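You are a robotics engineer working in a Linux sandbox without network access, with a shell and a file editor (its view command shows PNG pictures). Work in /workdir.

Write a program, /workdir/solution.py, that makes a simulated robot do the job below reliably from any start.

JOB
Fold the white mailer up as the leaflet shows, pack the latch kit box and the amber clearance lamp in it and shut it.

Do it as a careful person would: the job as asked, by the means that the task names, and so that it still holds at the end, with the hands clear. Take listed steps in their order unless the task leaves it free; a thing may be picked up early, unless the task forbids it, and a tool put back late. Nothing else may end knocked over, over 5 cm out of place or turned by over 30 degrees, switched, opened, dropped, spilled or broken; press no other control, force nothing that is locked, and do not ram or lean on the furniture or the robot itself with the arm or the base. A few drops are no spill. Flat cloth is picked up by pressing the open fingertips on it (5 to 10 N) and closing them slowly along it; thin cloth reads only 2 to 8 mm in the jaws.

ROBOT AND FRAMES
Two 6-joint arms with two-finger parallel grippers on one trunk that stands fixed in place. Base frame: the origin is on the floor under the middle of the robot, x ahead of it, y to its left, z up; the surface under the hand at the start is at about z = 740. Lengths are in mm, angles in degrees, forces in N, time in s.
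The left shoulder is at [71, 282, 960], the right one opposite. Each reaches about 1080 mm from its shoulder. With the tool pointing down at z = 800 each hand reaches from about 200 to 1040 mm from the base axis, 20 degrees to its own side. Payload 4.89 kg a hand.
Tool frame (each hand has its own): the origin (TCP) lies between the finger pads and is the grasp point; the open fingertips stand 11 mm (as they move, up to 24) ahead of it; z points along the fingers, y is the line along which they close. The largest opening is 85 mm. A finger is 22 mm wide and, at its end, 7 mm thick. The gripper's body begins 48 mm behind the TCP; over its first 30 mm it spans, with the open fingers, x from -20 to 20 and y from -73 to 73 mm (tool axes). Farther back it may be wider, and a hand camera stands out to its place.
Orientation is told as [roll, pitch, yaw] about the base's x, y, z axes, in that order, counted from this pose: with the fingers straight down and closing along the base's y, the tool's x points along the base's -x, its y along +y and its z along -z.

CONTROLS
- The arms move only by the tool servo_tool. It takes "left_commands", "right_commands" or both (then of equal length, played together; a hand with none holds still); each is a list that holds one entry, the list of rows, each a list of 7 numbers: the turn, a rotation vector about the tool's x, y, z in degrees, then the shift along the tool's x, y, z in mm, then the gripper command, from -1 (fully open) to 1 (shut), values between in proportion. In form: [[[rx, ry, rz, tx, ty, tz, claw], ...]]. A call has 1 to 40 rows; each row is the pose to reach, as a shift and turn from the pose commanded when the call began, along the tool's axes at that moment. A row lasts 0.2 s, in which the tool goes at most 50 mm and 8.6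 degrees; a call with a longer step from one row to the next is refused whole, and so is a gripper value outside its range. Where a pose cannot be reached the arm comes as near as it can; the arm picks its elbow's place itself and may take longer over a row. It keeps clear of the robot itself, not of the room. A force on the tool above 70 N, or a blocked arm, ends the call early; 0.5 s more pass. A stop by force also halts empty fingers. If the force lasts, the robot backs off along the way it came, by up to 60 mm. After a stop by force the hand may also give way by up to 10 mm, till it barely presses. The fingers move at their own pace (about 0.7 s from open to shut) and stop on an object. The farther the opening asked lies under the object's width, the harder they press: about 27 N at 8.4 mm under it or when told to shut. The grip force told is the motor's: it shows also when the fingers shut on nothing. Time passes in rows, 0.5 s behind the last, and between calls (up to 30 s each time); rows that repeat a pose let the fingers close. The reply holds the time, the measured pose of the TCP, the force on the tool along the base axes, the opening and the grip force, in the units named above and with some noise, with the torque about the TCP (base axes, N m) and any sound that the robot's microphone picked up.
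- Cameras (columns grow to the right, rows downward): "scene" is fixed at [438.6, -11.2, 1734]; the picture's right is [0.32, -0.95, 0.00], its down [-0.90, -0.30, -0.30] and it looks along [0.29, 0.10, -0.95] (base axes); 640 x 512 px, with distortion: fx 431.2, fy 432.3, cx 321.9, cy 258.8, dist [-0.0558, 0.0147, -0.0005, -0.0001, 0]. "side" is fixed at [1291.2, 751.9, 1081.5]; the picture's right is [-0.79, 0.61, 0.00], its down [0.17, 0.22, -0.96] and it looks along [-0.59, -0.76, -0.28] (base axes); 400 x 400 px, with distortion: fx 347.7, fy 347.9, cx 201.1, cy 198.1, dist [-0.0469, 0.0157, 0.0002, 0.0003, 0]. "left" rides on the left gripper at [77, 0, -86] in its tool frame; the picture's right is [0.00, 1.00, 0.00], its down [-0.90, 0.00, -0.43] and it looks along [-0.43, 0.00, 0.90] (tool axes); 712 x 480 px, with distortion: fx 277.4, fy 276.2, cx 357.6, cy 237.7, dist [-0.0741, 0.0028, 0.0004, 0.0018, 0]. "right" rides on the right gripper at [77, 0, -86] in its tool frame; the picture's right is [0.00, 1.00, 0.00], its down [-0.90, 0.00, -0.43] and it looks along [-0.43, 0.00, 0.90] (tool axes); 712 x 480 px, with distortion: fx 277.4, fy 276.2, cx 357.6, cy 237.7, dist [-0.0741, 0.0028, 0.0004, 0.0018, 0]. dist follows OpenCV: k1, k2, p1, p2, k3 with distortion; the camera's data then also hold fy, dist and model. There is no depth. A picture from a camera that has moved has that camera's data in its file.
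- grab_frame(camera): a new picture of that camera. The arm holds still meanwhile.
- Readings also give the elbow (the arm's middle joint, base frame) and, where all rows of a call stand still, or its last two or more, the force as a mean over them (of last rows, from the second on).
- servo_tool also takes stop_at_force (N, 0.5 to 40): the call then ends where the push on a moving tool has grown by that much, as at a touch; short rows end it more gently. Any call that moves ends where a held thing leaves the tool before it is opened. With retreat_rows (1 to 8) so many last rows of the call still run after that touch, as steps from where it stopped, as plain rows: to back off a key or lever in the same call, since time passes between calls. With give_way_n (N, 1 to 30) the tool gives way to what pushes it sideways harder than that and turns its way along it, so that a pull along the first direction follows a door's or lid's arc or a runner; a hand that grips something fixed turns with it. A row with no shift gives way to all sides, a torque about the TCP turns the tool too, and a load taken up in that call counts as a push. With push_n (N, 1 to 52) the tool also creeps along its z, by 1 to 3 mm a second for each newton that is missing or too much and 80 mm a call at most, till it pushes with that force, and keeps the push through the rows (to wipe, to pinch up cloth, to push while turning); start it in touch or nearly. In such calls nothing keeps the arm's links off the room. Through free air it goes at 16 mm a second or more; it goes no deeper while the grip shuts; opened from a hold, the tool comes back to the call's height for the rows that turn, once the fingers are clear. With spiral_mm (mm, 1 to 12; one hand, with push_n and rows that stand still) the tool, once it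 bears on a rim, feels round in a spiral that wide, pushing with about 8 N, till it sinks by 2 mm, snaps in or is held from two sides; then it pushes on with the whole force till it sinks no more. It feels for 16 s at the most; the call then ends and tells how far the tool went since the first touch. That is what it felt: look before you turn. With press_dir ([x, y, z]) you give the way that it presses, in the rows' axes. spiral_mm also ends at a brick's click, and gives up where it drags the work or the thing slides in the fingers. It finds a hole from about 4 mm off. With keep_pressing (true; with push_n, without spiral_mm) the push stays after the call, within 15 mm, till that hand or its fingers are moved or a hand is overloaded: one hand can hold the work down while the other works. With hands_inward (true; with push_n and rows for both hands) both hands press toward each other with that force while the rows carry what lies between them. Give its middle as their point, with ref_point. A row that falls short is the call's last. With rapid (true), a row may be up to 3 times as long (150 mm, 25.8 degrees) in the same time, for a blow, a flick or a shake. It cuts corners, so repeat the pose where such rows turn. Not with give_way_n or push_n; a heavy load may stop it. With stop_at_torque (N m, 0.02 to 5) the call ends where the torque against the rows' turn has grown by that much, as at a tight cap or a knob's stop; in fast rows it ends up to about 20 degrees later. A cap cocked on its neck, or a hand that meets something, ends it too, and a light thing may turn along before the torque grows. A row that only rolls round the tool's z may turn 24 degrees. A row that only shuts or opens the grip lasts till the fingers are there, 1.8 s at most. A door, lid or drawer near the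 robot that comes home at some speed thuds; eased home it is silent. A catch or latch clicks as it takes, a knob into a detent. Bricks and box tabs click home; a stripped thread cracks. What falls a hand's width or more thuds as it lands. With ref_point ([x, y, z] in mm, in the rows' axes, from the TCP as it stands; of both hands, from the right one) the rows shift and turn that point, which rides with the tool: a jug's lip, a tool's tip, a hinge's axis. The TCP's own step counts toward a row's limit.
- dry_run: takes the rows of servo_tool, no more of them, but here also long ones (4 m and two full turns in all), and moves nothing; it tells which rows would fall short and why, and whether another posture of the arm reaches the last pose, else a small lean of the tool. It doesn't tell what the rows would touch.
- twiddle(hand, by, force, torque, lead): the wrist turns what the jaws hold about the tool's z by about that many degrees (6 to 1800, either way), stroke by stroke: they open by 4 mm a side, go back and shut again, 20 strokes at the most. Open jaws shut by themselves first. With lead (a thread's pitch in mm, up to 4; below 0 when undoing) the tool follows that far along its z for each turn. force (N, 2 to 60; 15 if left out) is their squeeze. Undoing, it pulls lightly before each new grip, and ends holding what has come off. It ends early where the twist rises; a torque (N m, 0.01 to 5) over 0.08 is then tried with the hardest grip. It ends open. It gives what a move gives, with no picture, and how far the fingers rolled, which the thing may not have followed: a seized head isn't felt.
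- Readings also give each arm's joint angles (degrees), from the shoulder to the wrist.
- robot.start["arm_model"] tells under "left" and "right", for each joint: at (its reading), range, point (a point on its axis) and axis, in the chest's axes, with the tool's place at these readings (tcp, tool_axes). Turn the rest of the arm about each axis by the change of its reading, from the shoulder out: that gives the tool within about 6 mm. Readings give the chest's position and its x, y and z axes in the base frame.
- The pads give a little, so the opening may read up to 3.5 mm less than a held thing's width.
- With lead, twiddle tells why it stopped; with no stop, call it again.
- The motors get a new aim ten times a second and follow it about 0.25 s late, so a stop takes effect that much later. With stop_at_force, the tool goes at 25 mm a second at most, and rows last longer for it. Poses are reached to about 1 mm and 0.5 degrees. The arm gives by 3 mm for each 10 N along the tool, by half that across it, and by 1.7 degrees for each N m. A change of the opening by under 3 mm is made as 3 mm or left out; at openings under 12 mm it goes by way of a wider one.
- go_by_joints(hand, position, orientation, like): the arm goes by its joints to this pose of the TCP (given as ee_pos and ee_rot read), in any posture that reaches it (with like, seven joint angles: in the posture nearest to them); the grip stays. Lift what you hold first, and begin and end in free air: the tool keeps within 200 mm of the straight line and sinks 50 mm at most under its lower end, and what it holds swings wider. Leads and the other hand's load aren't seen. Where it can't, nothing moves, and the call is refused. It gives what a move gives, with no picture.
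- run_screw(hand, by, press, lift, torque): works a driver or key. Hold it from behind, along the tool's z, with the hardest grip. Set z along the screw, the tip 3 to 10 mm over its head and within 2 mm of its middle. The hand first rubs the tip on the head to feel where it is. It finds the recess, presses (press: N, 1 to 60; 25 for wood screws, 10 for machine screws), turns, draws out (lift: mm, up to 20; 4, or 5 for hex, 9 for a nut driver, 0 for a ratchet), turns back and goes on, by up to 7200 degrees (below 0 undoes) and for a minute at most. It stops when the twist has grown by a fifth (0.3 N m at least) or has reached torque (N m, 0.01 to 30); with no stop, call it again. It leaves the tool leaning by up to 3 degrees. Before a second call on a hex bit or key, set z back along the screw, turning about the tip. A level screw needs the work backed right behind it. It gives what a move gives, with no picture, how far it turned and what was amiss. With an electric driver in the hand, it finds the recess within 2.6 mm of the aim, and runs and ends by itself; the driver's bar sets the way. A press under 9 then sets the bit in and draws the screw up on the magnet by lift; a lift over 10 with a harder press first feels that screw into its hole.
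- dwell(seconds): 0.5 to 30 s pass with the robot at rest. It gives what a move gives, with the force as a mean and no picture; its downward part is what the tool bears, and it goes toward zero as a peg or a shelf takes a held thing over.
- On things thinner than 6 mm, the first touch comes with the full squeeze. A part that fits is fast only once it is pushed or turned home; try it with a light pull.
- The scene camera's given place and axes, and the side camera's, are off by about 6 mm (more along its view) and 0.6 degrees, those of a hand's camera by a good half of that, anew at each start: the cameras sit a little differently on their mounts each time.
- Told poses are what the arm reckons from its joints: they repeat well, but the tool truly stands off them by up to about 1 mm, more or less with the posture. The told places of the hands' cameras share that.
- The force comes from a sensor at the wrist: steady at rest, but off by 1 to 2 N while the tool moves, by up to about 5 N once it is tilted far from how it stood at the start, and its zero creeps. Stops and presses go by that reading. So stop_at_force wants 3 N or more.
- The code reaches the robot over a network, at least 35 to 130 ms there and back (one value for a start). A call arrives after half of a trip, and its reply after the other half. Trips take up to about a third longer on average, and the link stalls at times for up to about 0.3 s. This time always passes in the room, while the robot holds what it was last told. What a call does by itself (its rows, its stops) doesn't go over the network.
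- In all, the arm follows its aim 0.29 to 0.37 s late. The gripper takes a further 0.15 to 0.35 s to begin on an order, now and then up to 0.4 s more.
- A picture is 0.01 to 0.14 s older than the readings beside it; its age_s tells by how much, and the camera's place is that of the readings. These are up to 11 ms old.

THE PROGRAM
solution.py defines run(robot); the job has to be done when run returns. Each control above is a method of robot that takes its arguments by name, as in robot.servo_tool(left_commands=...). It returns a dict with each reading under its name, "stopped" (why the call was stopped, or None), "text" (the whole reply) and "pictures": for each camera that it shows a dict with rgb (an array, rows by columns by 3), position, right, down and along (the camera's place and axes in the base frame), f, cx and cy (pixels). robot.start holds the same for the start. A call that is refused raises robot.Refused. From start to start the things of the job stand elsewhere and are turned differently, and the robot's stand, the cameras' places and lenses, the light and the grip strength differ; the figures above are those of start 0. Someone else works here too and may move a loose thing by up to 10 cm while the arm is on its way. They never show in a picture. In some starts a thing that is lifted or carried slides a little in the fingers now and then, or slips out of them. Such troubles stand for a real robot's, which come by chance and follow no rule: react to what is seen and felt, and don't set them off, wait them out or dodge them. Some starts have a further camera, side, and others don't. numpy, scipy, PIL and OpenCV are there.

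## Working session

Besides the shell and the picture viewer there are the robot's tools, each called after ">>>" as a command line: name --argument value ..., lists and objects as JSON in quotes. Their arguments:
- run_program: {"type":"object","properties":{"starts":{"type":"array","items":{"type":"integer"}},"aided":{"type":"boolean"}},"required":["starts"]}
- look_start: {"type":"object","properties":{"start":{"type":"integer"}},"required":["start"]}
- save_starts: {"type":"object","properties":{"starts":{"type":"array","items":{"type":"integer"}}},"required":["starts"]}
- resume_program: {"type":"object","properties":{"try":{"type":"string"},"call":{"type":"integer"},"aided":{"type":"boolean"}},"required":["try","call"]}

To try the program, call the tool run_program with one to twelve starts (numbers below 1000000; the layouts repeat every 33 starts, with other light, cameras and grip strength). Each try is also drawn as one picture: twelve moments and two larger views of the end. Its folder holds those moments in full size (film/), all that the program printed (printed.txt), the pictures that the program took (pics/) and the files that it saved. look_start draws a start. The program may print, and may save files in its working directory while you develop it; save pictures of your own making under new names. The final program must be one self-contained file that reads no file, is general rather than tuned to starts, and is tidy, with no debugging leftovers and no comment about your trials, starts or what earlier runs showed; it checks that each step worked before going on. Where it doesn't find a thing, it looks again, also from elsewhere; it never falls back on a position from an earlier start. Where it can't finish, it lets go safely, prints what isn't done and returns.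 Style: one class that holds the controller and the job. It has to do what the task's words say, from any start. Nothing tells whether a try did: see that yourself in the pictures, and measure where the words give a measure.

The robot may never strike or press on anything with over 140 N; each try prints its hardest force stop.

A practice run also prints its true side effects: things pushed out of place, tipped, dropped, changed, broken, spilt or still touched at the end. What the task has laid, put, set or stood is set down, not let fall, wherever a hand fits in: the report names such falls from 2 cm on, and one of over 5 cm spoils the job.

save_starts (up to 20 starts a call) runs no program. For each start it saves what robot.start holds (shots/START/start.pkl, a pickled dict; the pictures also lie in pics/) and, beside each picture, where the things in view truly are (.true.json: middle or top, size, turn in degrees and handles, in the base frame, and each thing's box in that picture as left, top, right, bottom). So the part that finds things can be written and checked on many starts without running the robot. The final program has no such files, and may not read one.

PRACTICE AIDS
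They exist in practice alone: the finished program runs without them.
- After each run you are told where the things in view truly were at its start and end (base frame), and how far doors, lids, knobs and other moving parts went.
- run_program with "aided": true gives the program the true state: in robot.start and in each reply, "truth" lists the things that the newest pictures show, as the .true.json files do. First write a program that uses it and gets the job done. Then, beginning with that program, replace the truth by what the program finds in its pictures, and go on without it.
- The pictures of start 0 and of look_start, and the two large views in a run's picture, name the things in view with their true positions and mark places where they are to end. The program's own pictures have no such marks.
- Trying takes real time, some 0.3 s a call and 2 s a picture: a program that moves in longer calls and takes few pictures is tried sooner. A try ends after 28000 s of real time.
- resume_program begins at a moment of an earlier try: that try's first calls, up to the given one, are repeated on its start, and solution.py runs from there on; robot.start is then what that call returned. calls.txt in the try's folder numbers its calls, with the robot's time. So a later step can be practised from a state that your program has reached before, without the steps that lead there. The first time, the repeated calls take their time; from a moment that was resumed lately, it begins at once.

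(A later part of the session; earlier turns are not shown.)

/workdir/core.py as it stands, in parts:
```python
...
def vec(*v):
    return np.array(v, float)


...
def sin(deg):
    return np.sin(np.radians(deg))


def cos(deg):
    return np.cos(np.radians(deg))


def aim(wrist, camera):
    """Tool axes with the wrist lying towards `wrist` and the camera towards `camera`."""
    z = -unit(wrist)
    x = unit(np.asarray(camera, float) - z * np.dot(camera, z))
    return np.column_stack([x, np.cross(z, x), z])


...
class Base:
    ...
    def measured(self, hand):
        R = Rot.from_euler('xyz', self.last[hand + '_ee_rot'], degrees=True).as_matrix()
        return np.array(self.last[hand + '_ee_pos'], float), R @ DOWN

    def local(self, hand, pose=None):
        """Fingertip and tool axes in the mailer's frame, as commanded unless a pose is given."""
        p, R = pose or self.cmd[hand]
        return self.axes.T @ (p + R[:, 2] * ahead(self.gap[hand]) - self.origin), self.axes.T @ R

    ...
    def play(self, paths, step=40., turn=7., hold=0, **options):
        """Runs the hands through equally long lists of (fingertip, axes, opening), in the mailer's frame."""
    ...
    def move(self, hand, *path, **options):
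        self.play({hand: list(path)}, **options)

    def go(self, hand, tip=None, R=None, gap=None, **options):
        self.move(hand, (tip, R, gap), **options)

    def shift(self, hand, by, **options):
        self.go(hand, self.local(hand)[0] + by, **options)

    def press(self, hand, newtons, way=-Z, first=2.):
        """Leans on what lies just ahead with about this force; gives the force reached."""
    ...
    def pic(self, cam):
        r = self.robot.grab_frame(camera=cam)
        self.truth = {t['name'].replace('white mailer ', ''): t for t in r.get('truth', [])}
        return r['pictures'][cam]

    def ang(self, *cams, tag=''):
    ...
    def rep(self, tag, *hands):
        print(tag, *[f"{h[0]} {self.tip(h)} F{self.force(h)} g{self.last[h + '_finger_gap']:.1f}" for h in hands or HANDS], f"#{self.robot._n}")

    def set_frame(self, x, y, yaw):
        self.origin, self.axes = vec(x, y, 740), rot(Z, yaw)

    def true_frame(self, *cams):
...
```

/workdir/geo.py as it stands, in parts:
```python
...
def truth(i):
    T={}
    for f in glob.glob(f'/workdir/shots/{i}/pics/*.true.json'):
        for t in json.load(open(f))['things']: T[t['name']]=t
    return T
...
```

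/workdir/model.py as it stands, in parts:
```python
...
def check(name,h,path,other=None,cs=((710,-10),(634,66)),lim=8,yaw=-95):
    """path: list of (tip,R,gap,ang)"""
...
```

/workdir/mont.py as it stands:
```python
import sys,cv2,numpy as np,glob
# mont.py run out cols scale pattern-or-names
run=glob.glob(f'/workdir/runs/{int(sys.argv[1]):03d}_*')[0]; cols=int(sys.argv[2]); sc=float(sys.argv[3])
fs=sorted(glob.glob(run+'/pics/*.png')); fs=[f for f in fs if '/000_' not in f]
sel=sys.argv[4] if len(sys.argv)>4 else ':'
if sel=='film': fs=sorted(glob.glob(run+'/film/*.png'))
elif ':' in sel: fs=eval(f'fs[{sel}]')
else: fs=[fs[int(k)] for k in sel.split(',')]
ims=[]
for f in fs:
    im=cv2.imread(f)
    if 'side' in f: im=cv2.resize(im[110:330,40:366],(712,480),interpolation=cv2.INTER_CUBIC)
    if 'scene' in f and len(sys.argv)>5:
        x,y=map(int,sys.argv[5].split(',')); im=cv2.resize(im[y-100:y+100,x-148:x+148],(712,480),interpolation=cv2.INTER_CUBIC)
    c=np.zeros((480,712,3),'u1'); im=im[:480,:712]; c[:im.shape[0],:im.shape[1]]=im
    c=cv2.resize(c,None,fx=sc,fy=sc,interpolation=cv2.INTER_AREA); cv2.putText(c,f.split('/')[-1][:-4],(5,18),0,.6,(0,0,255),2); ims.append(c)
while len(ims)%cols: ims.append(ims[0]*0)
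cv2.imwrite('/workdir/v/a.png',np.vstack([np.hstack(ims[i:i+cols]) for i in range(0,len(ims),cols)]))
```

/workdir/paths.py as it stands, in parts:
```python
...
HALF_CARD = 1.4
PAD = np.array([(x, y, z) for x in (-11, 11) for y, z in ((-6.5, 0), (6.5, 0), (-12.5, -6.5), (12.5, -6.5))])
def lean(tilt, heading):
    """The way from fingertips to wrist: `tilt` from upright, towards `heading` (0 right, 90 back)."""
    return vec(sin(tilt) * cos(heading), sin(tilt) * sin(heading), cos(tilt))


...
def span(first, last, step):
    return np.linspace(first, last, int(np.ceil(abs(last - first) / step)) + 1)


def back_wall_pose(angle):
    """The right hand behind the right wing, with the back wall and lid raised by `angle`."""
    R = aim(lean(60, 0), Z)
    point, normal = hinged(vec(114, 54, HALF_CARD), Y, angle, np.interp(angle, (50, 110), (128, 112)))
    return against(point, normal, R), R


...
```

```bash
cd /workdir && nproc && free -g && python3 -c "
from geo import *
for i in range(33):
    T=truth(i)
    m=T.get('white mailer'); k=T.get('latch kit box'); l=T.get('amber clearance lamp')
    f=lambda t: t and (np.round(t['centre'][:2]).tolist(), round(t['yaw']))
    print(i,f(m),f(k),f(l))
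"
```

```text
2
               total        used        free      shared  buff/cache   available
Mem:               3           0           3           0           0           3
Swap:              0           0           0
0 ([728.0, 112.0], -115) ([972.0, 298.0], -121) ([506.0, -120.0], -150)
1 ([785.0, 111.0], -161) ([954.0, 309.0], -145) ([488.0, -145.0], -152)
2 ([745.0, 240.0], -131) ([983.0, 348.0], -110) ([561.0, -103.0], -145)
3 ([728.0, 81.0], -146) ([957.0, 312.0], -142) ([496.0, -129.0], -150)
4 ([736.0, 211.0], -135) ([953.0, 398.0], -111) ([521.0, -38.0], -151)
5 ([750.0, 62.0], -152) ([987.0, 317.0], -139) ([558.0, -171.0], -153)
6 ([778.0, 186.0], -161) ([1086.0, 353.0], -144) ([609.0, -19.0], -142)
7 ([740.0, 164.0], -124) ([979.0, 327.0], -140) ([540.0, -88.0], -98)
8 ([747.0, 109.0], -170) ([968.0, 330.0], -109) ([487.0, -147.0], -128)
9 ([738.0, 49.0], -154) ([977.0, 331.0], -115) ([537.0, -142.0], -135)
10 ([760.0, 108.0], -175) ([1018.0, 298.0], -148) ([487.0, -140.0], -141)
11 ([743.0, 230.0], -121) ([1018.0, 354.0], -152) ([510.0, -43.0], -125)
12 ([772.0, 226.0], -150) ([985.0, 411.0], -145) ([537.0, -71.0], -135)
13 ([732.0, 116.0], -142) ([948.0, 314.0], -164) ([497.0, -133.0], -115)
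14 ([686.0, 39.0], -169) ([1010.0, 292.0], -147) ([524.0, -128.0], -134)
15 ([687.0, 87.0], -149) ([980.0, 306.0], -155) ([518.0, -124.0], -149)
16 ([748.0, 136.0], -156) ([1002.0, 395.0], -148) ([539.0, -81.0], -133)
17 ([779.0, 101.0], -128) ([996.0, 307.0], -130) ([526.0, -97.0], -139)
18 ([733.0, 120.0], -138) ([980.0, 383.0], -102) ([537.0, -71.0], -135)
19 ([763.0, 84.0], -136) ([1010.0, 289.0], -127) ([548.0, -160.0], -149)
20 ([734.0, 103.0], 171) ([967.0, 336.0], -128) ([505.0, -126.0], -148)
21 ([761.0, 198.0], -116) ([989.0, 316.0], -115) ([538.0, -92.0], -157)
22 ([793.0, 167.0], -145) ([1063.0, 346.0], -121) ([589.0, -37.0], -138)
23 ([720.0, 123.0], 179) ([1011.0, 291.0], -169) ([512.0, -115.0], -169)
24 ([776.0, 228.0], -137) ([1020.0, 395.0], -154) ([533.0, -29.0], -141)
25 ([760.0, 211.0], -138) ([999.0, 272.0], -107) ([516.0, -120.0], -147)
26 ([722.0, 247.0], -140) ([1024.0, 371.0], -128) ([504.0, -62.0], -133)
27 ([737.0, 161.0], -163) ([951.0, 308.0], -173) ([523.0, -105.0], -136)
28 ([755.0, 202.0], -123) ([1004.0, 306.0], -152) ([530.0, -93.0], -147)
29 ([711.0, 226.0], -122) ([1018.0, 436.0], -141) ([517.0, 9.0], -130)
30 ([808.0, 211.0], -170) ([1088.0, 366.0], -167) ([590.0, -59.0], -127)
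31 ([706.0, 163.0], -117) ([968.0, 301.0], -153) ([507.0, -128.0], -153)
32 ([727.0, 160.0], -120) ([988.0, 311.0], -121) ([503.0, -124.0], -121)
```

```bash
cd /workdir && sed -n '/^def run/,$p' runs/010_start0/solution.py; python3 -c "
from geo import *
T=truth(0)
for k,v in T.items(): print(v)
" | cut -c1-420
```

```text
def run(robot):
    s = Base(robot)
    s.set_frame(728, 112, -115.3)
    V = aim(Z, -Y)
    T = {k: mirror(k, (150,0,7), aim((sin(15),0,cos(15)), -Y)) for k in (-1,1)}
    s.play({HAND[k]: [(T[k][0]+Z*80, T[k][1], 0), T[k]] for k in T})
    for h in HANDS: s.press(h, 8)
    start = {h: s.local(h) for h in HANDS}
    goal = s.axes.T @ vec(700-728, 50-112, 0)
    s.play({h: [(goal*k + rot(Z, 20.3*k) @ p, rot(Z, 20.3*k) @ R) for k in np.linspace(0,1,16)] for h,(p,R) in start.items()}, hold=2); s.rep('dragged')
    s.play({h: [(s.local(h)[0]+Z*80,)] for h in HANDS})
    s.true_frame()
    s.go('right', vec(200,0,100), V)
    H = aim((-sin(35),0,cos(35)), -Y)
    s.go('left', vec(-30,170,60), H, 0); s.go('left', vec(-30,170,9)); print(s.press('left', 30)); s.rep('held')
    s.move('right', (vec(160,180,60),), (vec(148,180,1),)); s.press('right', 3); z0 = s.tip('right')[2]+0.3; s.rep('table', 'right')
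    s.go('right', vec(148,180,z0), hold=1); print(s.press('right', 7, -X)); s.rep('edge', 'right')
    x0 = s.local('right')[0][0]
    s.move('right', *[(vec(x0-0.06*a-56*(1-cos(a)), 180, z0+56*sin(a)),) for a in range(4,49,4)], hold=2); s.rep('arc', 'right'); s.ang()
    s.shift('right', X*30); s.ang()
    def pose(b, r=42):
        t = np.interp(b, [90,150], [51,0]); R = aim((sin(t),0,cos(t)), -Y)
        return vec(82+r*cos(b)+5*sin(b), 180, 1.4+max(5.6, r*sin(b)-5*cos(b))), R
    P = lambda a,b: [pose(k) for k in np.linspace(a,b,2+int(abs(a-b)/12))]
    s.move('right', (vec(165,180,30), pose(15)[1]), (vec(160,180,7),)); s.move('right', *P(10,40), step=10)
    for a,wait in ((100,0),(120,0),(140,0),(140,25),(150,0),(160,0),(170,0),(180,0),(180,20)):
        s.move('right', *P(40,a), hold=3); s.ang(tag=f'fold {a} {s.force("right")}')
        if wait: s.last=robot.dwell(seconds=wait); s.rep('waited', 'right')
        s.move('right', *P(a,40), hold=3); s.ang()
{'name': 'white mailer', 'centre': [728.0, 112.0, 741.0], 'size': [186.0, 108.0, 3.0], 'yaw': -115.0, 'tilt': 0, 'foot_top_z': [740.0, 743.0], 'box': [144, 169, 280, 281]}
{'name': 'latch kit box', 'centre': [972.0, 298.0, 749.0], 'size': [85.0, 48.0, 18.0], 'yaw': -121.0, 'tilt': 0, 'foot_top_z': [740.0, 758.0], 'box': [312, 335, 366, 373]}
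{'name': 'white mailer inside', 'top': [732.0, 110.0, 743.0], 'size': [142.0, 81.0], 'yaw': -115.0}
{'name': 'amber clearance lamp', 'centre': [506.0, -120.0, 749.0], 'size': [90.0, 36.0, 18.0], 'yaw': -150.0, 'tilt': 0, 'foot_top_z': [740.0, 758.0], 'box': [-17, 33, 57, 126]}
{'name': 'white mailer right inner wall', 'centre': [645.0, -63.0, 741.0], 'handles': [[635.0, -84.0, 741.0]], 'moves': 'turns', 'axis': [-0.9, 0.43, 0.0], 'pivot': [658.0, -35.0, 741.0], 'now': 0.0, 'shut_open': [90.0, 0.0], 'box': [60, 136, 107, 217]}
{'name': 'white mailer left front ear', 'centre': [701.0, 251.0, 741.0], 'handles': [[712.0, 266.0, 741.0]], 'moves': 'turns', 'axis': [0.9, -0.43, 0.0], 'pivot': [689.0, 230.0, 741.0], 'now': -0.0, 'shut_open': [90.0, 0.0], 'box': [278, 185, 322, 235]}
{'name': 'white mailer right wall top', 'centre': [660.0, -32.0, 741.0], 'moves': 'turns', 'axis': [-0.9, 0.43, 0.0], 'pivot': [661.0, -29.0, 741.0], 'now': 0.0, 'shut_open': [90.0, 0.0], 'box': [100, 154, 109, 219]}
{'name': 'white mailer right outer wall', 'centre': [675.0, -1.0, 741.0], 'moves': 'turns', 'axis': [-0.9, 0.43, 0.0], 'pivot': [688.0, 28.0, 741.0], 'now': -0.0, 'shut_open': [90.0, 0.0], 'box': [104, 150, 153, 236]}
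{'name': 'white mailer right front ear', 'centre': [604.0, 45.0, 741.0], 'handles': [[599.0, 27.0, 741.0]], 'moves': 'turns', 'axis': [-0.9, 0.43, 0.0], 'pivot': [612.0, 68.0, 741.0], 'now': -0.0, 'shut_open': [90.0, 0.0], 'box': [120, 122, 161, 172]}
{'name': 'white mailer left wall top', 'centre': [797.0, 257.0, 741.0], 'moves': 'turns', 'axis': [0.9, -0.43, 0.0], 'pivot': [795.0, 253.0, 741.0], 'now': 0.0, 'shut_open': [90.0, 0.0], 'box': [296, 243, 323, 296]}
{'name': 'white mailer left inner wall', 'centre': [812.0, 287.0, 741.0], 'handles': [[822.0, 308.0, 741.0]], 'moves': 'turns', 'axis': [0.9, -0.43, 0.0], 'pivot': [798.0, 259.0, 741.0], 'now': 0.0, 'shut_open': [90.0, 0.0], 'box': [301, 245, 360, 307]}
{'name': 'white mailer left outer wall', 'centre': [782.0, 225.0, 741.0], 'moves': 'turns', 'axis': [0.9, -0.43, 0.0], 'pivot': [768.0, 196.0, 741.0], 'now': -0.0, 'shut_open': [90.0, 0.0], 'box': [259, 223, 322, 297]}
{'name': 'white mailer front wall', 'centre': [651.0, 149.0, 741.0], 'moves': 'turns', 'axis': [0.43, 0.9, 0.0], 'pivot': [680.0, 135.0, 741.0], 'now': 0.0, 'shut_open': [90.0, 0.0], 'box': [153, 123, 293, 224]}
{'name': 'white mailer right back ear', 'centre': [756.0, -27.0, 741.0], 'handles': [[744.0, -41.0, 741.0]], 'moves': 'turns', 'axis': [-0.9, 0.43, 0.0], 'pivot': [768.0, -6.0, 741.0], 'now': 0.0, 'shut_open': [90.0, 0.0], 'box': [113, 227, 145, 267]}
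{'name': 'brown bullet plug', 'centre': [634.0, -395.0, 746.0], 'size': [13.0, 13.0, 52.0], 'yaw': 45.0, 'tilt': 90, 'foot_top_z': [740.0, 753.0], 'box': [-58, 174, -49, 198]}
```

View /workdir/runs/010_start0/film.png

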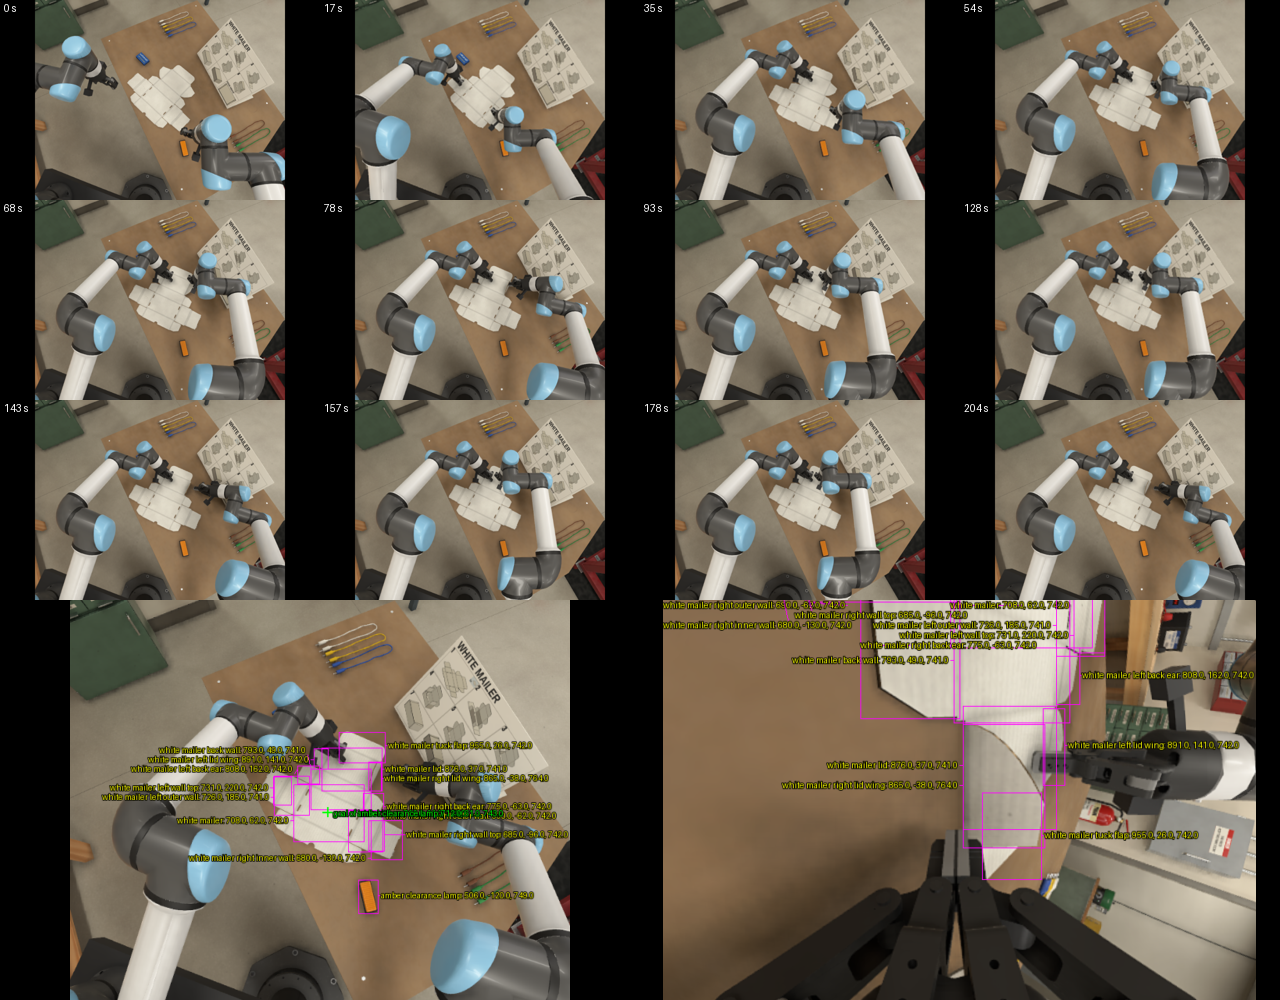

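```bash
cd /workdir && cat > chk.py <<'EOF'
from model import *
exec(open('paths.py').read())
for y,t,cam in ((-47,48,-X),(-48,55,-X),(-48,55,Z),(-48,62,Z),(-48,45,Z)):
    HB=(vec(0,y,7),aim(lean(t,-90),cam),0)
    for top in (134,138):
        check(f'holdback {y} {t} {cam} {top}','left',[(*HB,{'back':a,'lid':3}) for a in (23,100,130,top)],cs=())
for y,t,h in ((-48,55,-150),(-48,60,-135),(-48,60,-180),(-40,60,-180)):
  for x in (0,-30):
    HB=(vec(x,y,7),aim(lean(t,h),Z),0)
    check(f'holdback {x} {y} {t} {h}','left',[(*HB,{'back':a,'lid':3}) for a in (23,100,130,138)],cs=())
EOF
python3 chk.py
```

```text
holdback -47 48 [-1. -0. -0.] 134 pad-table:2@0 pad-base:0@0 pad-front:0@0 link-lid:4@3 link-flap:4@3
holdback -47 48 [-1. -0. -0.] 138 pad-table:2@0 pad-base:0@0 pad-front:0@0 link-lid:0@3 link-flap:0@3
holdback -48 55 [-1. -0. -0.] 134 pad-table:0@0 pad-base:0@0 pad-front:0@0 link-table:5@0 link-front:3@0
holdback -48 55 [-1. -0. -0.] 138 pad-table:0@0 pad-base:0@0 pad-front:0@0 link-table:5@0 link-front:3@0 link-flap:4@3
holdback -48 55 [0. 0. 1.] 134 pad-table:-2@0 pad-base:0@0 pad-front:0@0 cam-flap:0@3
holdback -48 55 [0. 0. 1.] 138 pad-table:-2@0 pad-base:0@0 pad-front:0@0 cam-flap:0@3
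holdback -48 62 [0. 0. 1.] 134 pad-table:-3@0 pad-base:0@0 pad-front:0@0 link-table:8@0 link-front:5@0 cam-flap:4@3
holdback -48 62 [0. 0. 1.] 138 pad-table:-3@0 pad-base:0@0 pad-front:0@0 link-table:8@0 link-front:5@0 cam-flap:0@3
holdback -48 45 [0. 0. 1.] 134 pad-table:-1@0 pad-base:0@0 pad-front:0@0 cam-flap:0@2
holdback -48 45 [0. 0. 1.] 138 pad-table:-1@0 pad-base:0@0 pad-front:0@0 cam-flap:0@2
holdback 0 -48 55 -150 pad-table:-2@0 pad-base:0@0 pad-front:0@0 cam-lid:4@2 cam-flap:0@2 link-lid:2@3 link-lwing:0@3 body-lid:1@3 body-flap:2@3 body-lwing:0@3
holdback -30 -48 55 -150 pad-table:-2@0 pad-base:0@0 pad-front:0@0 cam-lid:4@2 cam-flap:0@2 link-lwing:0@3 body-lwing:0@3
holdback 0 -48 60 -135 pad-table:-3@0 pad-base:0@0 pad-front:0@0 link-front:6@0 cam-flap:0@2
holdback -30 -48 60 -135 pad-table:-3@0 pad-base:0@0 pad-front:0@0 link-front:6@0 cam-flap:0@2
holdback 0 -48 60 -180 pad-table:-3@0 pad-base:0@0 pad-front:0@0 link-base:6@0 link-front:6@0 link-back:0@2 link-lid:0@2 link-lbe:2@3 link-lwing:0@2 body-lid:0@2 body-lwing:0@2 cam-lid:0@2 cam-flap:0@2 cam-lwing:0@2
holdback -30 -48 60 -180 pad-table:-3@0 pad-base:0@0 pad-front:0@0 link-base:6@0 link-front:6@0 link-back:4@3 link-lid:0@3 link-lbe:0@2 link-lwing:0@2 body-lwing:0@2 cam-lid:4@2 cam-flap:1@2 cam-lwing:0@2
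holdback 0 -40 60 -180 pad-table:-3@0 pad-base:0@0 pad-front:2@0 link-base:6@0 link-front:7@0 link-back:0@2 link-lid:0@2 link-lbe:0@2 link-lwing:0@2 body-lid:0@2 body-lwing:0@2 cam-lid:0@2 cam-flap:1@2 cam-lwing:0@2 body-back:6@3 body-lbe:8@3
holdback -30 -40 60 -180 pad-table:-3@0 pad-base:0@0 pad-front:2@0 link-base:6@0 link-front:7@0 link-back:0@3 link-lid:0@2 link-lbe:0@2 link-lwing:0@2 body-lwing:0@2 cam-lid:4@2 cam-flap:5@2 cam-lwing:2@2
```

```bash
cd /workdir && cat > job.py <<'EOF'


class Job(Base):
    def low(self, R, gap=0.):
        """How far the lowest corner of the pads lies under the fingertips' middle."""
        return -np.min(((PAD + np.sign(PAD) * (0, gap / 2, 0)) @ R.T)[:, 2])

    def hold_down(self, hand, spot, R, newtons=25., over=2 * HALF_CARD):
        tip = vec(*spot[:2], over + self.low(R))
        self.move(hand, (tip + 30 * Z, R, 0), (tip + Z,))
        return self.press(hand, newtons, first=3.)

    def break_crease(self, hand, edge, out, radius, camera, angle=48.):
        """Leans a finger on a flat panel's free edge and takes the edge up with it."""
        start = vec(*edge, 0) + out * 12
        self.move(hand, (start + 50 * Z, aim(Z, camera), 0), (start + Z,))
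        self.press(hand, 3)
        start[2] = self.tip(hand)[2] + 0.3
        self.go(hand, start)
        push = self.press(hand, 7, -out, first=4.)
        found = self.tip(hand) @ out - 6.5
        first = self.local(hand)[0]
        print('   edge', hand, round(push, 1), round(found - vec(*edge, 0) @ out, 1), round(start[2], 1))
        self.move(hand, *[(first - out * (radius * (1 - cos(a)) + 0.06 * a) + Z * radius * sin(a),)
                          for a in span(3, angle, 230 / radius)], hold=2)
        return found
EOF
cat > exp.py <<'EOF'


def run(robot):
    s = Job(robot); s.set_frame(706.6, 61.5, -98.3)
    HR = aim(lean(35, 0), Z)
    s.play({'right': [(vec(40, 85, 80), HR, 0)], 'left': [(vec(0, -130, 80), aim(Z, -X), 0)]})
    print(s.hold_down('right', (40, 85), HR)); s.rep('held')
    s.break_crease('left', (-35, -117.5), -Y, 171, -X, 42); s.rep('arc'); s.ang('scene', 'side')
    s.shift('left', -Y*45-Z*10); s.ang('scene', 'side')
    HB = aim(lean(48, -90), -X)
    s.move('left', (vec(0, -130, 130),), (vec(0, -42, 75), HB))
    s.shift('right', Z*60); s.ang('scene', 'side', tag='free')
    s.move('left', *[(vec(0, 54-101*cos(a), 7.7+101*sin(a)),) for a in span(30, 1, 5)])
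    print(s.press('left', 25, first=3)); s.rep('held'); s.ang('scene', 'side', 'right')
EOF
cat > mk.sh <<'EOF'
cd /workdir; cat core.py paths.py job.py exp.py > solution.py; python3 -m py_compile solution.py
EOF
sh mk.sh
```

```text
(no output)
```

>>> resume_program --try "010_start0" --call 18 --aided true

```text
start 0: the program ran to its end; ended at 87 s after 40 calls; force stops 0; side effects: ml box front is still touched; picture: runs/012_start0/film.png
truly, at the start (base frame, mm): white mailer middle [728.0, 112.0, 741.0], turned -115.0 degrees; latch kit box middle [972.0, 298.0, 749.0], turned -121.0 degrees; white mailer inside top [732.0, 110.0, 743.0], turned -115.0 degrees; amber clearance lamp middle [506.0, -120.0, 749.0], turned -150.0 degrees; white mailer right inner wall middle [645.0, -63.0, 741.0], turned to 0.0 degrees (shut 90.0, open 0.0); white mailer left front ear middle [701.0, 251.0, 741.0], turned to -0.0 degrees (shut 90.0, open 0.0); white mailer right wall top middle [660.0, -32.0, 741.0], turned to 0.0 degrees (shut 90.0, open 0.0); white mailer right outer wall middle [675.0, -1.0, 741.0], turned to -0.0 degrees (shut 90.0, open 0.0); white mailer right front ear middle [604.0, 45.0, 741.0], turned to -0.0 degrees (shut 90.0, open 0.0); white mailer left wall top middle [797.0, 257.0, 741.0], turned to 0.0 degrees (shut 90.0, open 0.0); white mailer left inner wall middle [812.0, 287.0, 741.0], turned to 0.0 degrees (shut 90.0, open 0.0); white mailer left outer wall middle [782.0, 225.0, 741.0], turned to -0.0 degrees (shut 90.0, open 0.0); white mailer front wall middle [651.0, 149.0, 741.0], turned to 0.0 degrees (shut 90.0, open 0.0); white mailer right back ear middle [756.0, -27.0, 741.0], turned to 0.0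 degrees (shut 90.0, open 0.0); brown bullet plug middle [656.0, -372.0, 746.0], turned 45.0 degrees; brown bullet plug middle [634.0, -395.0, 746.0], turned 45.0 degrees
truly, at the end (base frame, mm): white mailer middle [709.0, 62.0, 741.0], turned -98.0 degrees; latch kit box middle [972.0, 298.0, 749.0], turned -121.0 degrees; white mailer inside top [713.0, 61.0, 743.0], turned -98.0 degrees; amber clearance lamp middle [506.0, -120.0, 749.0], turned -150.0 degrees; white mailer front wall middle [624.0, 74.0, 741.0], turned to 0.0 degrees (shut 90.0, open 0.0); white mailer back wall middle [793.0, 49.0, 747.0], turned to 9.7 degrees (shut 90.0, open 0.0); white mailer right back ear middle [775.0, -63.0, 747.0], turned to 0.2 degrees (shut 90.0, open 0.0); white mailer right lid wing middle [859.0, -67.0, 761.0], turned to 0.3 degrees (shut 90.0, open 0.0); white mailer lid middle [875.0, 37.0, 761.0], turned to 0.2 degrees (shut 90.0, open 0.0); white mailer right front ear middle [609.0, -39.0, 741.0], turned to 0.0 degrees (shut 90.0, open 0.0); white mailer left front ear middle [642.0, 186.0, 742.0], turned to 0.0 degrees (shut 90.0, open 0.0); white mailer right outer wall middle [690.0, -62.0, 742.0], turned to 0.8 degrees (shut 90.0, open 0.0); white mailer left outer wall middle [727.0, 185.0, 742.0], turned to 0.8 degrees (shut 90.0, open 0.0); white mailer right wall top middle [685.0, -97.0, 742.0], turned to -0.3 degrees (shut 90.0, open 0.0); white mailer left wall top middle [732.0, 220.0, 742.0], turned to 0.5 degrees (shut 90.0, open 0.0); white mailer tuck flap middle [953.0, 25.0, 775.0], turned to -0.0 degrees (shut 90.0, open 0.0)
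truly, parts that move: white mailer right inner wall turns from 90 (shut) to 0 (open) degrees: 0 at the start, 0 to 0.3 on the way, 0.3 at the end; white mailer left front ear turns from 90 (shut) to 0 (open) degrees: -0 at the start, -0 to -0 on the way, 0 at the end; white mailer right wall top turns from 90 (shut) to 0 (open) degrees: 0 at the start, -0.3 to 0.3 on the way, -0.3 at the end; white mailer right outer wall turns from 90 (shut) to 0 (open) degrees: -0 at the start, -0 to 2.8 on the way, 0.8 at the end; white mailer right front ear turns from 90 (shut) to 0 (open) degrees: -0 at the start, -0 to -0 on the way, 0 at the end; white mailer left wall top turns from 90 (shut) to 0 (open) degrees: 0 at the start, 0 to 0.5 on the way, 0.5 at the end; white mailer left inner wall turns from 90 (shut) to 0 (open) degrees: 0 at the start, 0 to 0 on the way, -0 at the end; white mailer left outer wall turns from 90 (shut) to 0 (open) degrees: -0 at the start, -0 to 1.7 on the way, 0.8 at the end
21.5
held l [   0.7 -129.6   80.3] F[-0.4 -0.3  0. ] g0.0 r [40.4 84.6  8.3] F[ 2.  -6.5 23.8] g0.0 #9
   edge left 7.2 -3.6 0.3
arc l [-35.2 -73.6 115.2] F[-2.7 -5.8  2.4] g0.0 r [40.3 86.8  8.3] F[ 1.7 -1.1 24.2] g0.0 #23
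    Bwall=39 Fwall=8 LOwall=1 ROwall=3 (array([-0.7, 15.5, 36. ]), -99.0, 39)
    Bwall=9 ROwall=2 (array([ 0. ,  3.4, 10. ]), -98.0, 9)
   free Bwall=10 (array([ 0. ,  3.4, 11. ]), -98.0, 10)
21.299999999999997
held l [ -0.1 -46.1   6.7] F[-3.4 -3.4 17.9] g0.0 r [40.2 84.  56.8] F[ 0.5 -0.   1.3] g0.0 #38
    Bwall=10 (array([-0.8,  2.3,  1. ]), -98.0, 0)
```

```bash
cd /workdir && cat > exp.py <<'EOF'


def run(robot):
    s = Job(robot); s.set_frame(706.6, 61.5, -98.3)
    HR = aim(lean(35, 0), Z)
    s.play({'right': [(vec(40, 88, 80), HR, 0)], 'left': [(vec(0, -130, 80), aim(Z, -X), 0)]})
    print(s.hold_down('right', (40, 88), HR)); s.rep('held')
    s.break_crease('left', (-35, -117.5), -Y, 171, -X, 56); s.rep('arc'); s.ang('scene')
    s.shift('left', Z*0, hold=10)
    s.move('left', (s.local('left')[0]-Y*25-Z*8,), (vec(-35, -105, 100),), (vec(-35, -135, 70),)); s.ang('scene')
    HB = aim(lean(48, -90), -X)
    s.move('left', (vec(0, -130, 130),), (vec(0, -40, 75), HB))
    s.shift('right', Z*60+X*60); s.ang('scene', tag='free')
    s.move('left', *[(vec(0, 55-101*cos(a), 7.7+101*sin(a)),) for a in span(30, 1, 5)])
    print(s.press('left', 25, first=3)); s.rep('held'); s.true_frame('scene', 'side')
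    tip, R = back_wall_pose(16)
    s.move('right', (vec(175, 100, 100), R), (vec(175, tip[1], 60),), (vec(175, tip[1], 14),), (vec(*tip[:2], 14),)); s.rep('under'); s.ang('scene', 'side')
    s.move('right', *[back_wall_pose(a) for a in span(20, 90, 6)]); s.rep('90'); s.ang('scene', 'side')
    s.move('right', *[back_wall_pose(a) for a in span(90, 137, 6)], hold=2); s.rep('137'); s.ang('scene', 'side')
    robot.dwell(seconds=10); s.ang('scene', 'side')
    s.move('right', *[back_wall_pose(a) for a in span(137, 70, 8)]); s.shift('right', X*60); s.rep('free'); s.ang('scene', 'side')
EOF
sh mk.sh
```

```text
(no output)
```

>>> resume_program --try "010_start0" --call 18 --aided true

```text
start 0: the program ran to its end; ended at 126 s after 57 calls; force stops 0; side effects: ml box front is still touched; picture: runs/013_start0/film.png
truly, at the start (base frame, mm): white mailer middle [728.0, 112.0, 741.0], turned -115.0 degrees; latch kit box middle [972.0, 298.0, 749.0], turned -121.0 degrees; white mailer inside top [732.0, 110.0, 743.0], turned -115.0 degrees; amber clearance lamp middle [506.0, -120.0, 749.0], turned -150.0 degrees; white mailer right inner wall middle [645.0, -63.0, 741.0], turned to 0.0 degrees (shut 90.0, open 0.0); white mailer left front ear middle [701.0, 251.0, 741.0], turned to -0.0 degrees (shut 90.0, open 0.0); white mailer right wall top middle [660.0, -32.0, 741.0], turned to 0.0 degrees (shut 90.0, open 0.0); white mailer right outer wall middle [675.0, -1.0, 741.0], turned to -0.0 degrees (shut 90.0, open 0.0); white mailer right front ear middle [604.0, 45.0, 741.0], turned to -0.0 degrees (shut 90.0, open 0.0); white mailer left wall top middle [797.0, 257.0, 741.0], turned to 0.0 degrees (shut 90.0, open 0.0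); white mailer left inner wall middle [812.0, 287.0, 741.0], turned to 0.0 degrees (shut 90.0, open 0.0); white mailer left outer wall middle [782.0, 225.0, 741.0], turned to -0.0 degrees (shut 90.0, open 0.0); white mailer front wall middle [651.0, 149.0, 741.0], turned to 0.0 degrees (shut 90.0, open 0.0); white mailer right back ear middle [756.0, -27.0, 741.0], turned to 0.0 degrees (shut 90.0, open 0.0); brown bullet plug middle [656.0, -372.0, 746.0], turned 45.0 degrees; brown bullet plug middle [634.0, -395.0, 746.0], turned 45.0 degrees
truly, at the end (base frame, mm): white mailer middle [707.0, 56.0, 742.0], turned -98.0 degrees; latch kit box middle [972.0, 298.0, 749.0], turned -121.0 degrees; white mailer inside top [711.0, 55.0, 743.0], turned -98.0 degrees; amber clearance lamp middle [506.0, -120.0, 749.0], turned -150.0 degrees; white mailer front wall middle [623.0, 68.0, 741.0], turned to 0.1 degrees (shut 90.0, open 0.0); white mailer left front ear middle [640.0, 181.0, 742.0], turned to 0.1 degrees (shut 90.0, open 0.0); white mailer right front ear middle [607.0, -44.0, 742.0], turned to 0.0 degrees (shut 90.0, open 0.0); white mailer left outer wall middle [725.0, 180.0, 742.0], turned to 0.1 degrees (shut 90.0, open 0.0); white mailer right outer wall middle [689.0, -68.0, 742.0], turned to 0.0 degrees (shut 90.0, open 0.0); white mailer right back ear middle [773.0, -69.0, 742.0], turned to 0.1 degrees (shut 90.0, open 0.0); white mailer back wall middle [792.0, 44.0, 742.0], turned to -0.1 degrees (shut 90.0, open 0.0); white mailer right lid wing middle [859.0, -73.0, 742.0], turned to 0.1 degrees (shut 90.0, open 0.0); white mailer right inner wall middle [679.0, -136.0, 742.0], turned to 0.2 degrees (shut 90.0, open 0.0); white mailer left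 wall top middle [730.0, 214.0, 742.0], turned to 0.4 degrees (shut 90.0, open 0.0); white mailer right wall top middle [684.0, -102.0, 742.0], turned to -0.3 degrees (shut 90.0, open 0.0); white mailer left back ear middle [807.0, 156.0, 742.0], turned to 0.1 degrees (shut 90.0, open 0.0)
truly, parts that move: white mailer right inner wall turns from 90 (shut) to 0 (open) degrees: 0 at the start, 0 to 0.3 on the way, 0.2 at the end; white mailer left front ear turns from 90 (shut) to 0 (open) degrees: -0 at the start, -0 to 0.1 on the way, 0.1 at the end; white mailer right wall top turns from 90 (shut) to 0 (open) degrees: 0 at the start, -0.3 to 0 on the way, -0.3 at the end; white mailer right outer wall turns from 90 (shut) to 0 (open) degrees: -0 at the start, -0 to -0 on the way, 0 at the end; white mailer right front ear turns from 90 (shut) to 0 (open) degrees: -0 at the start, -0 to -0 on the way, 0 at the end; white mailer left wall top turns from 90 (shut) to 0 (open) degrees: 0 at the start, 0 to 0.5 on the way, 0.4 at the end; white mailer left inner wall turns from 90 (shut) to 0 (open) degrees: 0 at the start, 0 to 0 on the way, -0 at the end; white mailer left outer wall turns from 90 (shut) to 0 (open) degrees: -0 at the start, -0 to 0.1 on the way, 0.1 at the end
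22.9
held l [   0.9 -129.7   80.6] F[-0.2 -0.4 -0.1] g0.0 r [39.4 87.8  8.4] F[ 2.4 -6.6 25.2] g0.0 #10
   edge left 1.9 -7.6 0.3
arc l [-34.9 -37.3 142.4] F[ 0.6 -1.  -0.5] g0.0 r [39.3 88.2  8.4] F[ 1.5 -5.4 24.5] g0.0 #26
     (array([-0.6,  0.3,  2. ]), -98.0, 0)
     (array([-0.6,  0.3,  2. ]), -98.0, 0)
   free  (array([5.4, 1.2, 2. ]), -98.0, 0)
22.099999999999998
held l [ -0.2 -45.8   6.7] F[-3.4 -4.1 19.7] g0.0 r [100.1  87.5  56.3] F[-0.5 -0.6  1. ] g0.0 #40
   frame [706.6  56.2] -98.3 13
under l [ -5.5 -46.5   6.7] F[-3.6 -4.1 19.8] g0.0 r [114.2 181.5  14.6] F[-0.2 -1.1  2.7] g0.0 #43
     (array([0.1, 0.4, 1. ]), -98.0, 0)
90 l [ -5.5 -46.5   6.7] F[-3.5 -4.  19.8] g0.0 r [113.3  67.9 118.9] F[-0.  -1.1  2.6] g0.0 #46
     (array([0.1, 0.4, 2. ]), -98.0, 0)
137 l [ -5.5 -46.5   6.7] F[-3.5 -3.7 19.8] g0.0 r [114.2 -17.9  88.6] F[-0.4 -0.3  2.8] g0.0 #49
     (array([0.1, 0.4, 2. ]), -98.0, 0)
     (array([0.1, 0.4, 2. ]), -98.0, 0)
free l [ -5.4 -46.3   6.7] F[-3.5 -3.9 19.7] g0.0 r [173.5 112.  111.2] F[-0.1 -0.5  3. ] g0.0 #56
     (array([0.1, 0.4, 2. ]), -98.0, 0)
```

```bash
cd /workdir && cat > exp.py <<'EOF'


def run(robot):
    s = Job(robot); s.set_frame(706.6, 61.5, -98.3); s.gap = {'left': 0., 'right': 0.}
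    h = 'left'
    for x, dz in ((-35, 0.3), (-60, -0.5), (35, 0.3)):
        start = vec(x, -128, 0)
        s.move(h, (start + 20 * Z, aim(Z, -X), 0), (start + Z,)); s.press(h, 3); s.rep('table', h)
        start[2] = s.tip(h)[2] + dz
        s.go(h, start, hold=2); s.rep('start', h); print(s.local(h, s.measured(h))[1][:, 2] * 57.3)
        for y in (-125, -124, -123, -122, -121, -120, -119, -118, -116):
            s.go(h, vec(x, y, start[2]), hold=2); s.rep(y)
        s.pic('left')
        s.go(h, vec(x, -128, start[2])); s.shift(h, 20 * Z)
EOF
sh mk.sh
```

```text
(no output)
```

>>> resume_program --try "013_start0" --call 28 --aided true

```text
start 0: the program ran to its end; ended at 113 s after 51 calls; force stops 0; side effects: ml box back is still touched; picture: runs/014_start0/film.png
truly, at the start (base frame, mm): white mailer middle [728.0, 112.0, 741.0], turned -115.0 degrees; latch kit box middle [972.0, 298.0, 749.0], turned -121.0 degrees; white mailer inside top [732.0, 110.0, 743.0], turned -115.0 degrees; amber clearance lamp middle [506.0, -120.0, 749.0], turned -150.0 degrees; white mailer right inner wall middle [645.0, -63.0, 741.0], turned to 0.0 degrees (shut 90.0, open 0.0); white mailer left front ear middle [701.0, 251.0, 741.0], turned to -0.0 degrees (shut 90.0, open 0.0); white mailer right wall top middle [660.0, -32.0, 741.0], turned to 0.0 degrees (shut 90.0, open 0.0); white mailer right outer wall middle [675.0, -1.0, 741.0], turned to -0.0 degrees (shut 90.0, open 0.0); white mailer right front ear middle [604.0, 45.0, 741.0], turned to -0.0 degrees (shut 90.0, open 0.0); white mailer left wall top middle [797.0, 257.0, 741.0], turned to 0.0 degrees (shut 90.0, open 0.0); white mailer left inner wall middle [812.0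, 287.0, 741.0], turned to 0.0 degrees (shut 90.0, open 0.0); white mailer left outer wall middle [782.0, 225.0, 741.0], turned to -0.0 degrees (shut 90.0, open 0.0); white mailer front wall middle [651.0, 149.0, 741.0], turned to 0.0 degrees (shut 90.0, open 0.0); white mailer right back ear middle [756.0, -27.0, 741.0], turned to 0.0 degrees (shut 90.0, open 0.0); brown bullet plug middle [656.0, -372.0, 746.0], turned 45.0 degrees; brown bullet plug middle [634.0, -395.0, 746.0], turned 45.0 degrees
truly, at the end (base frame, mm): white mailer middle [710.0, 62.0, 742.0], turned -99.0 degrees; latch kit box middle [972.0, 298.0, 749.0], turned -121.0 degrees; white mailer inside top [714.0, 61.0, 743.0], turned -99.0 degrees; amber clearance lamp middle [506.0, -120.0, 749.0], turned -150.0 degrees; white mailer back wall middle [795.0, 49.0, 741.0], turned to 0.0 degrees (shut 90.0, open 0.0); white mailer right back ear middle [776.0, -64.0, 742.0], turned to 0.1 degrees (shut 90.0, open 0.0); white mailer front wall middle [626.0, 74.0, 742.0], turned to -0.0 degrees (shut 90.0, open 0.0); white mailer right front ear middle [610.0, -38.0, 742.0], turned to -0.0 degrees (shut 90.0, open 0.0); white mailer right lid wing middle [862.0, -68.0, 742.0], turned to 0.1 degrees (shut 90.0, open 0.0); white mailer lid middle [878.0, 36.0, 741.0], turned to 0.1 degrees (shut 90.0, open 0.0); white mailer right outer wall middle [691.0, -62.0, 742.0], turned to 0.0 degrees (shut 90.0, open 0.0); white mailer right wall top middle [686.0, -96.0, 742.0], turned to -0.3 degrees (shut 90.0, open 0.0); white mailer left front ear middle [644.0, 187.0, 742.0], turned to 0.0 degrees (shut 90.0, open 0.0); white mailer right inner wall middle [681.0, -130.0, 742.0], turned to 0.2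 degrees (shut 90.0, open 0.0); white mailer left back ear middle [811.0, 161.0, 742.0], turned to 0.1 degrees (shut 90.0, open 0.0); white mailer tuck flap middle [957.0, 24.0, 742.0], turned to -0.0 degrees (shut 90.0, open 0.0)
truly, parts that move: white mailer right inner wall turns from 90 (shut) to 0 (open) degrees: 0 at the start, 0 to 0.3 on the way, 0.2 at the end; white mailer left front ear turns from 90 (shut) to 0 (open) degrees: -0 at the start, -0 to -0 on the way, 0 at the end; white mailer right wall top turns from 90 (shut) to 0 (open) degrees: 0 at the start, -0.3 to 0 on the way, -0.3 at the end; white mailer right outer wall turns from 90 (shut) to 0 (open) degrees: -0 at the start, -0 to -0 on the way, 0 at the end; white mailer right front ear turns from 90 (shut) to 0 (open) degrees: -0 at the start, -0 to -0 on the way, -0 at the end; white mailer left wall top turns from 90 (shut) to 0 (open) degrees: 0 at the start, 0 to 0.5 on the way, 0.5 at the end; white mailer left inner wall turns from 90 (shut) to 0 (open) degrees: 0 at the start, 0 to 0 on the way, -0 at the end; white mailer left outer wall turns from 90 (shut) to 0 (open) degrees: -0 at the start, -0 to -0 on the way, -0 at the end
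 r [39.4 88.2  8.2] F[ 1.9 -5.3 24.4] g0.0 #12
-120 l [ -35.6 -121.3   -0.1] F[-1.3 -4.7  0.4] g0.0 r [39.4 88.3  8.2] F[ 1.9 -5.1 24.3] g0.0 #13
-119 l [ -35.7 -120.5   -0.2] F[-2.3 -7.2  1.4] g0.0 r [39.4 88.9  8.3] F[ 1.7 -3.4 24.2] g0.0 #14
-118 l [ -35.7 -120.1   -0.2] F[-2.4 -7.9  1.7] g0.0 r [39.5 89.1  8.3] F[ 1.5 -2.4 23.9] g0.0 #15
-116 l [ -35.8 -118.6   -0.2] F[-2.1 -9.2  2. ] g0.0 r [40.  90.2  8.3] F[ 2.  -0.  22.9] g0.0 #16
table l [ -60.1 -127.2   -0.1] F[-1.1 -0.2  6.8] g0.0 #23
start l [ -60.1 -127.4   -0. ] F[-0.4  1.4  2.1] g0.0 #24
[ -0.4   0.3 -57.3]
-125 l [ -60.1 -124.4   -0.1] F[-0.6 -1.4  2.4] g0.0 r [40.1 90.2  8.3] F[ 1.2 -0.3 23.3] g0.0 #25
-124 l [ -59.7 -123.6   -0. ] F[ 0.8 -0.5  2.2] g0.0 r [40.1 90.2  8.3] F[ 1.  -0.3 23.3] g0.0 #26
-123 l [ -60.  -122.5   -0.2] F[ 0.  -0.7  1.9] g0.0 r [40.1 90.2  8.3] F[ 1.2 -0.3 23.5] g0.0 #27
-122 l [ -60.  -121.3   -0. ] F[ 0.2 -0.9  2.4] g0.0 r [40.1 90.2  8.3] F[ 1.2 -0.1 23.5] g0.0 #28
-121 l [ -60.2 -120.5   -0. ] F[-1.6 -1.   2.1] g0.0 r [40.  90.2  8.3] F[ 1.2 -0.3 23.4] g0.0 #29
-120 l [ -60.3 -119.7   -0.2] F[ 0.1 -1.2  1.8] g0.0 r [40.  90.2  8.3] F[ 0.9 -0.2 23.1] g0.0 #30
-119 l [ -60.  -119.2   -0.1] F[-0.5 -4.4  2.8] g0.0 r [40.  90.2  8.3] F[ 1.  -0.1 23.1] g0.0 #31
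-118 l [ -60.  -119.    -0.2] F[-0.8 -5.8  2.9] g0.0 r [40.  90.2  8.3] F[ 1.   0.1 22.9] g0.0 #32
-116 l [ -60.6 -117.8    0.1] F[ -2.9 -10.3   3.8] g0.0 r [40.1 90.5  8.3] F[ 1.4  1.  22.6] g0.0 #33
table l [  34.8 -127.7   -0.2] F[-0.1 -1.6  3.3] g0.0 #39
start l [  34.8 -127.8   -0.1] F[-1.   1.3  2.2] g0.0 #40
[ -0.4   0.3 -57.3]
-125 l [  34.9 -124.4   -0.2] F[-0.  -1.8  2.6] g0.0 r [40.1 90.5  8.3] F[ 1.1  0.6 22.7] g0.0 #41
-124 l [  34.9 -124.4   -0.1] F[ 0.2 -1.8  2.1] g0.0 r [40.1 90.5  8.3] F[ 1.2  0.6 23.2] g0.0 #42
-123 l [  35.  -122.7   -0.2] F[ 0.5 -2.   2. ] g0.0 r [40.1 90.5  8.3] F[ 1.2  0.4 22.9] g0.0 #43
-122 l [  34.8 -122.4   -0.2] F[ 0.9 -1.4  1.9] g0.0 r [40.1 90.5  8.3] F[ 1.4  0.9 23.1] g0.0 #44
-121 l [  34.9 -120.7   -0.1] F[-0.2 -2.   1.7] g0.0 r [40.1 90.5  8.3] F[ 1.4  0.5 23.1] g0.0 #45
-120 l [  34.9 -119.9   -0. ] F[ 1.3 -1.2  1.8] g0.0 r [40.1 90.5  8.3] F[ 1.5  0.7 23.3] g0.0 #46
-119 l [  34.8 -119.6    0.1] F[-1.1 -2.7  2.3] g0.0 r [40.1 90.5  8.3] F[ 1.2  0.5 23.3] g0.0 #47
-118 l [  34.9 -119.1   -0.1] F[-0.3 -5.5  2.9] g0.0 r [40.1 90.5  8.3] F[ 1.2  1.  22.9] g0.0 #48
-116 l [  34.8 -118.8   -0.2] F[ 0.4 -9.1  3.4] g0.0 r [40.1 90.5  8.3] F[ 1.2  1.6 22.7] g0.0 #49
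```

```bash
cd /workdir && head -12 runs/014_start0/printed.txt; sed -n 20,50p runs/013_start0/calls.txt | head -30; python3 mont.py 14 2 0.9
```

```text
table l [ -35.5 -127.5   -0.1] F[ 0.  -0.2  3.7] g0.0 #6
start l [ -35.4 -128.     0.3] F[ 0.2 -0.1 -0.7] g0.0 #7
[ -0.1   0.3 -57.3]
-125 l [ -35.  -124.3    0.5] F[ 0.1  0.2 -0.1] g0.0 r [39.4 88.   8.2] F[ 2.1 -6.1 25. ] g0.0 #8
-124 l [ -34.7 -123.3   -0.1] F[-0.3  0.1  0.3] g0.0 r [39.4 88.   8.2] F[ 2.  -6.  25.2] g0.0 #9
-123 l [ -35.1 -122.8    0.4] F[-0.3  0.1 -0.1] g0.0 r [39.4 88.   8.2] F[ 1.9 -5.8 24.9] g0.0 #10
-122 l [ -35.2 -122.1   -0.1] F[-1.1 -3.2  1.1] g0.0 r [39.4 88.   8.2] F[ 2.  -6.  24.5] g0.0 #11
-121 l [ -35.3 -121.7   -0.1] F[-1.5 -4.5  0.1] g0.0 r [39.4 88.2  8.2] F[ 1.9 -5.3 24.4] g0.0 #12
-120 l [ -35.6 -121.3   -0.1] F[-1.3 -4.7  0.4] g0.0 r [39.4 88.3  8.2] F[ 1.9 -5.1 24.3] g0.0 #13
-119 l [ -35.7 -120.5   -0.2] F[-2.3 -7.2  1.4] g0.0 r [39.4 88.9  8.3] F[ 1.7 -3.4 24.2] g0.0 #14
-118 l [ -35.7 -120.1   -0.2] F[-2.4 -7.9  1.7] g0.0 r [39.5 89.1  8.3] F[ 1.5 -2.4 23.9] g0.0 #15
-116 l [ -35.8 -118.6   -0.2] F[-2.1 -9.2  2. ] g0.0 r [40.  90.2  8.3] F[ 2.  -0.  22.9] g0.0 #16
20 33.5 s servo_tool
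21 35.0 s servo_tool
22 36.6 s servo_tool
23 38.5 s servo_tool
24 40.1 s servo_tool
25 41.5 s servo_tool
26 43.0 s servo_tool
27 44.4 s servo_tool
28 46.0 s servo_tool
29 47.4 s servo_tool
30 48.9 s servo_tool
31 50.3 s servo_tool
32 51.3 s servo_tool
33 52.7 s servo_tool
34 54.4 s servo_tool
35 55.8 s servo_tool
36 57.2 s servo_tool
37 58.6 s servo_tool
38 60.1 s servo_tool
39 61.5 s servo_tool
40 62.9 s servo_tool
41 64.4 s servo_tool
42 73.2 s servo_tool
43 74.6 s servo_tool
44 74.8 s grab_frame
45 77.8 s servo_tool
46 80.6 s servo_tool
47 80.8 s grab_frame
48 83.4 s servo_tool
49 84.8 s servo_tool
```

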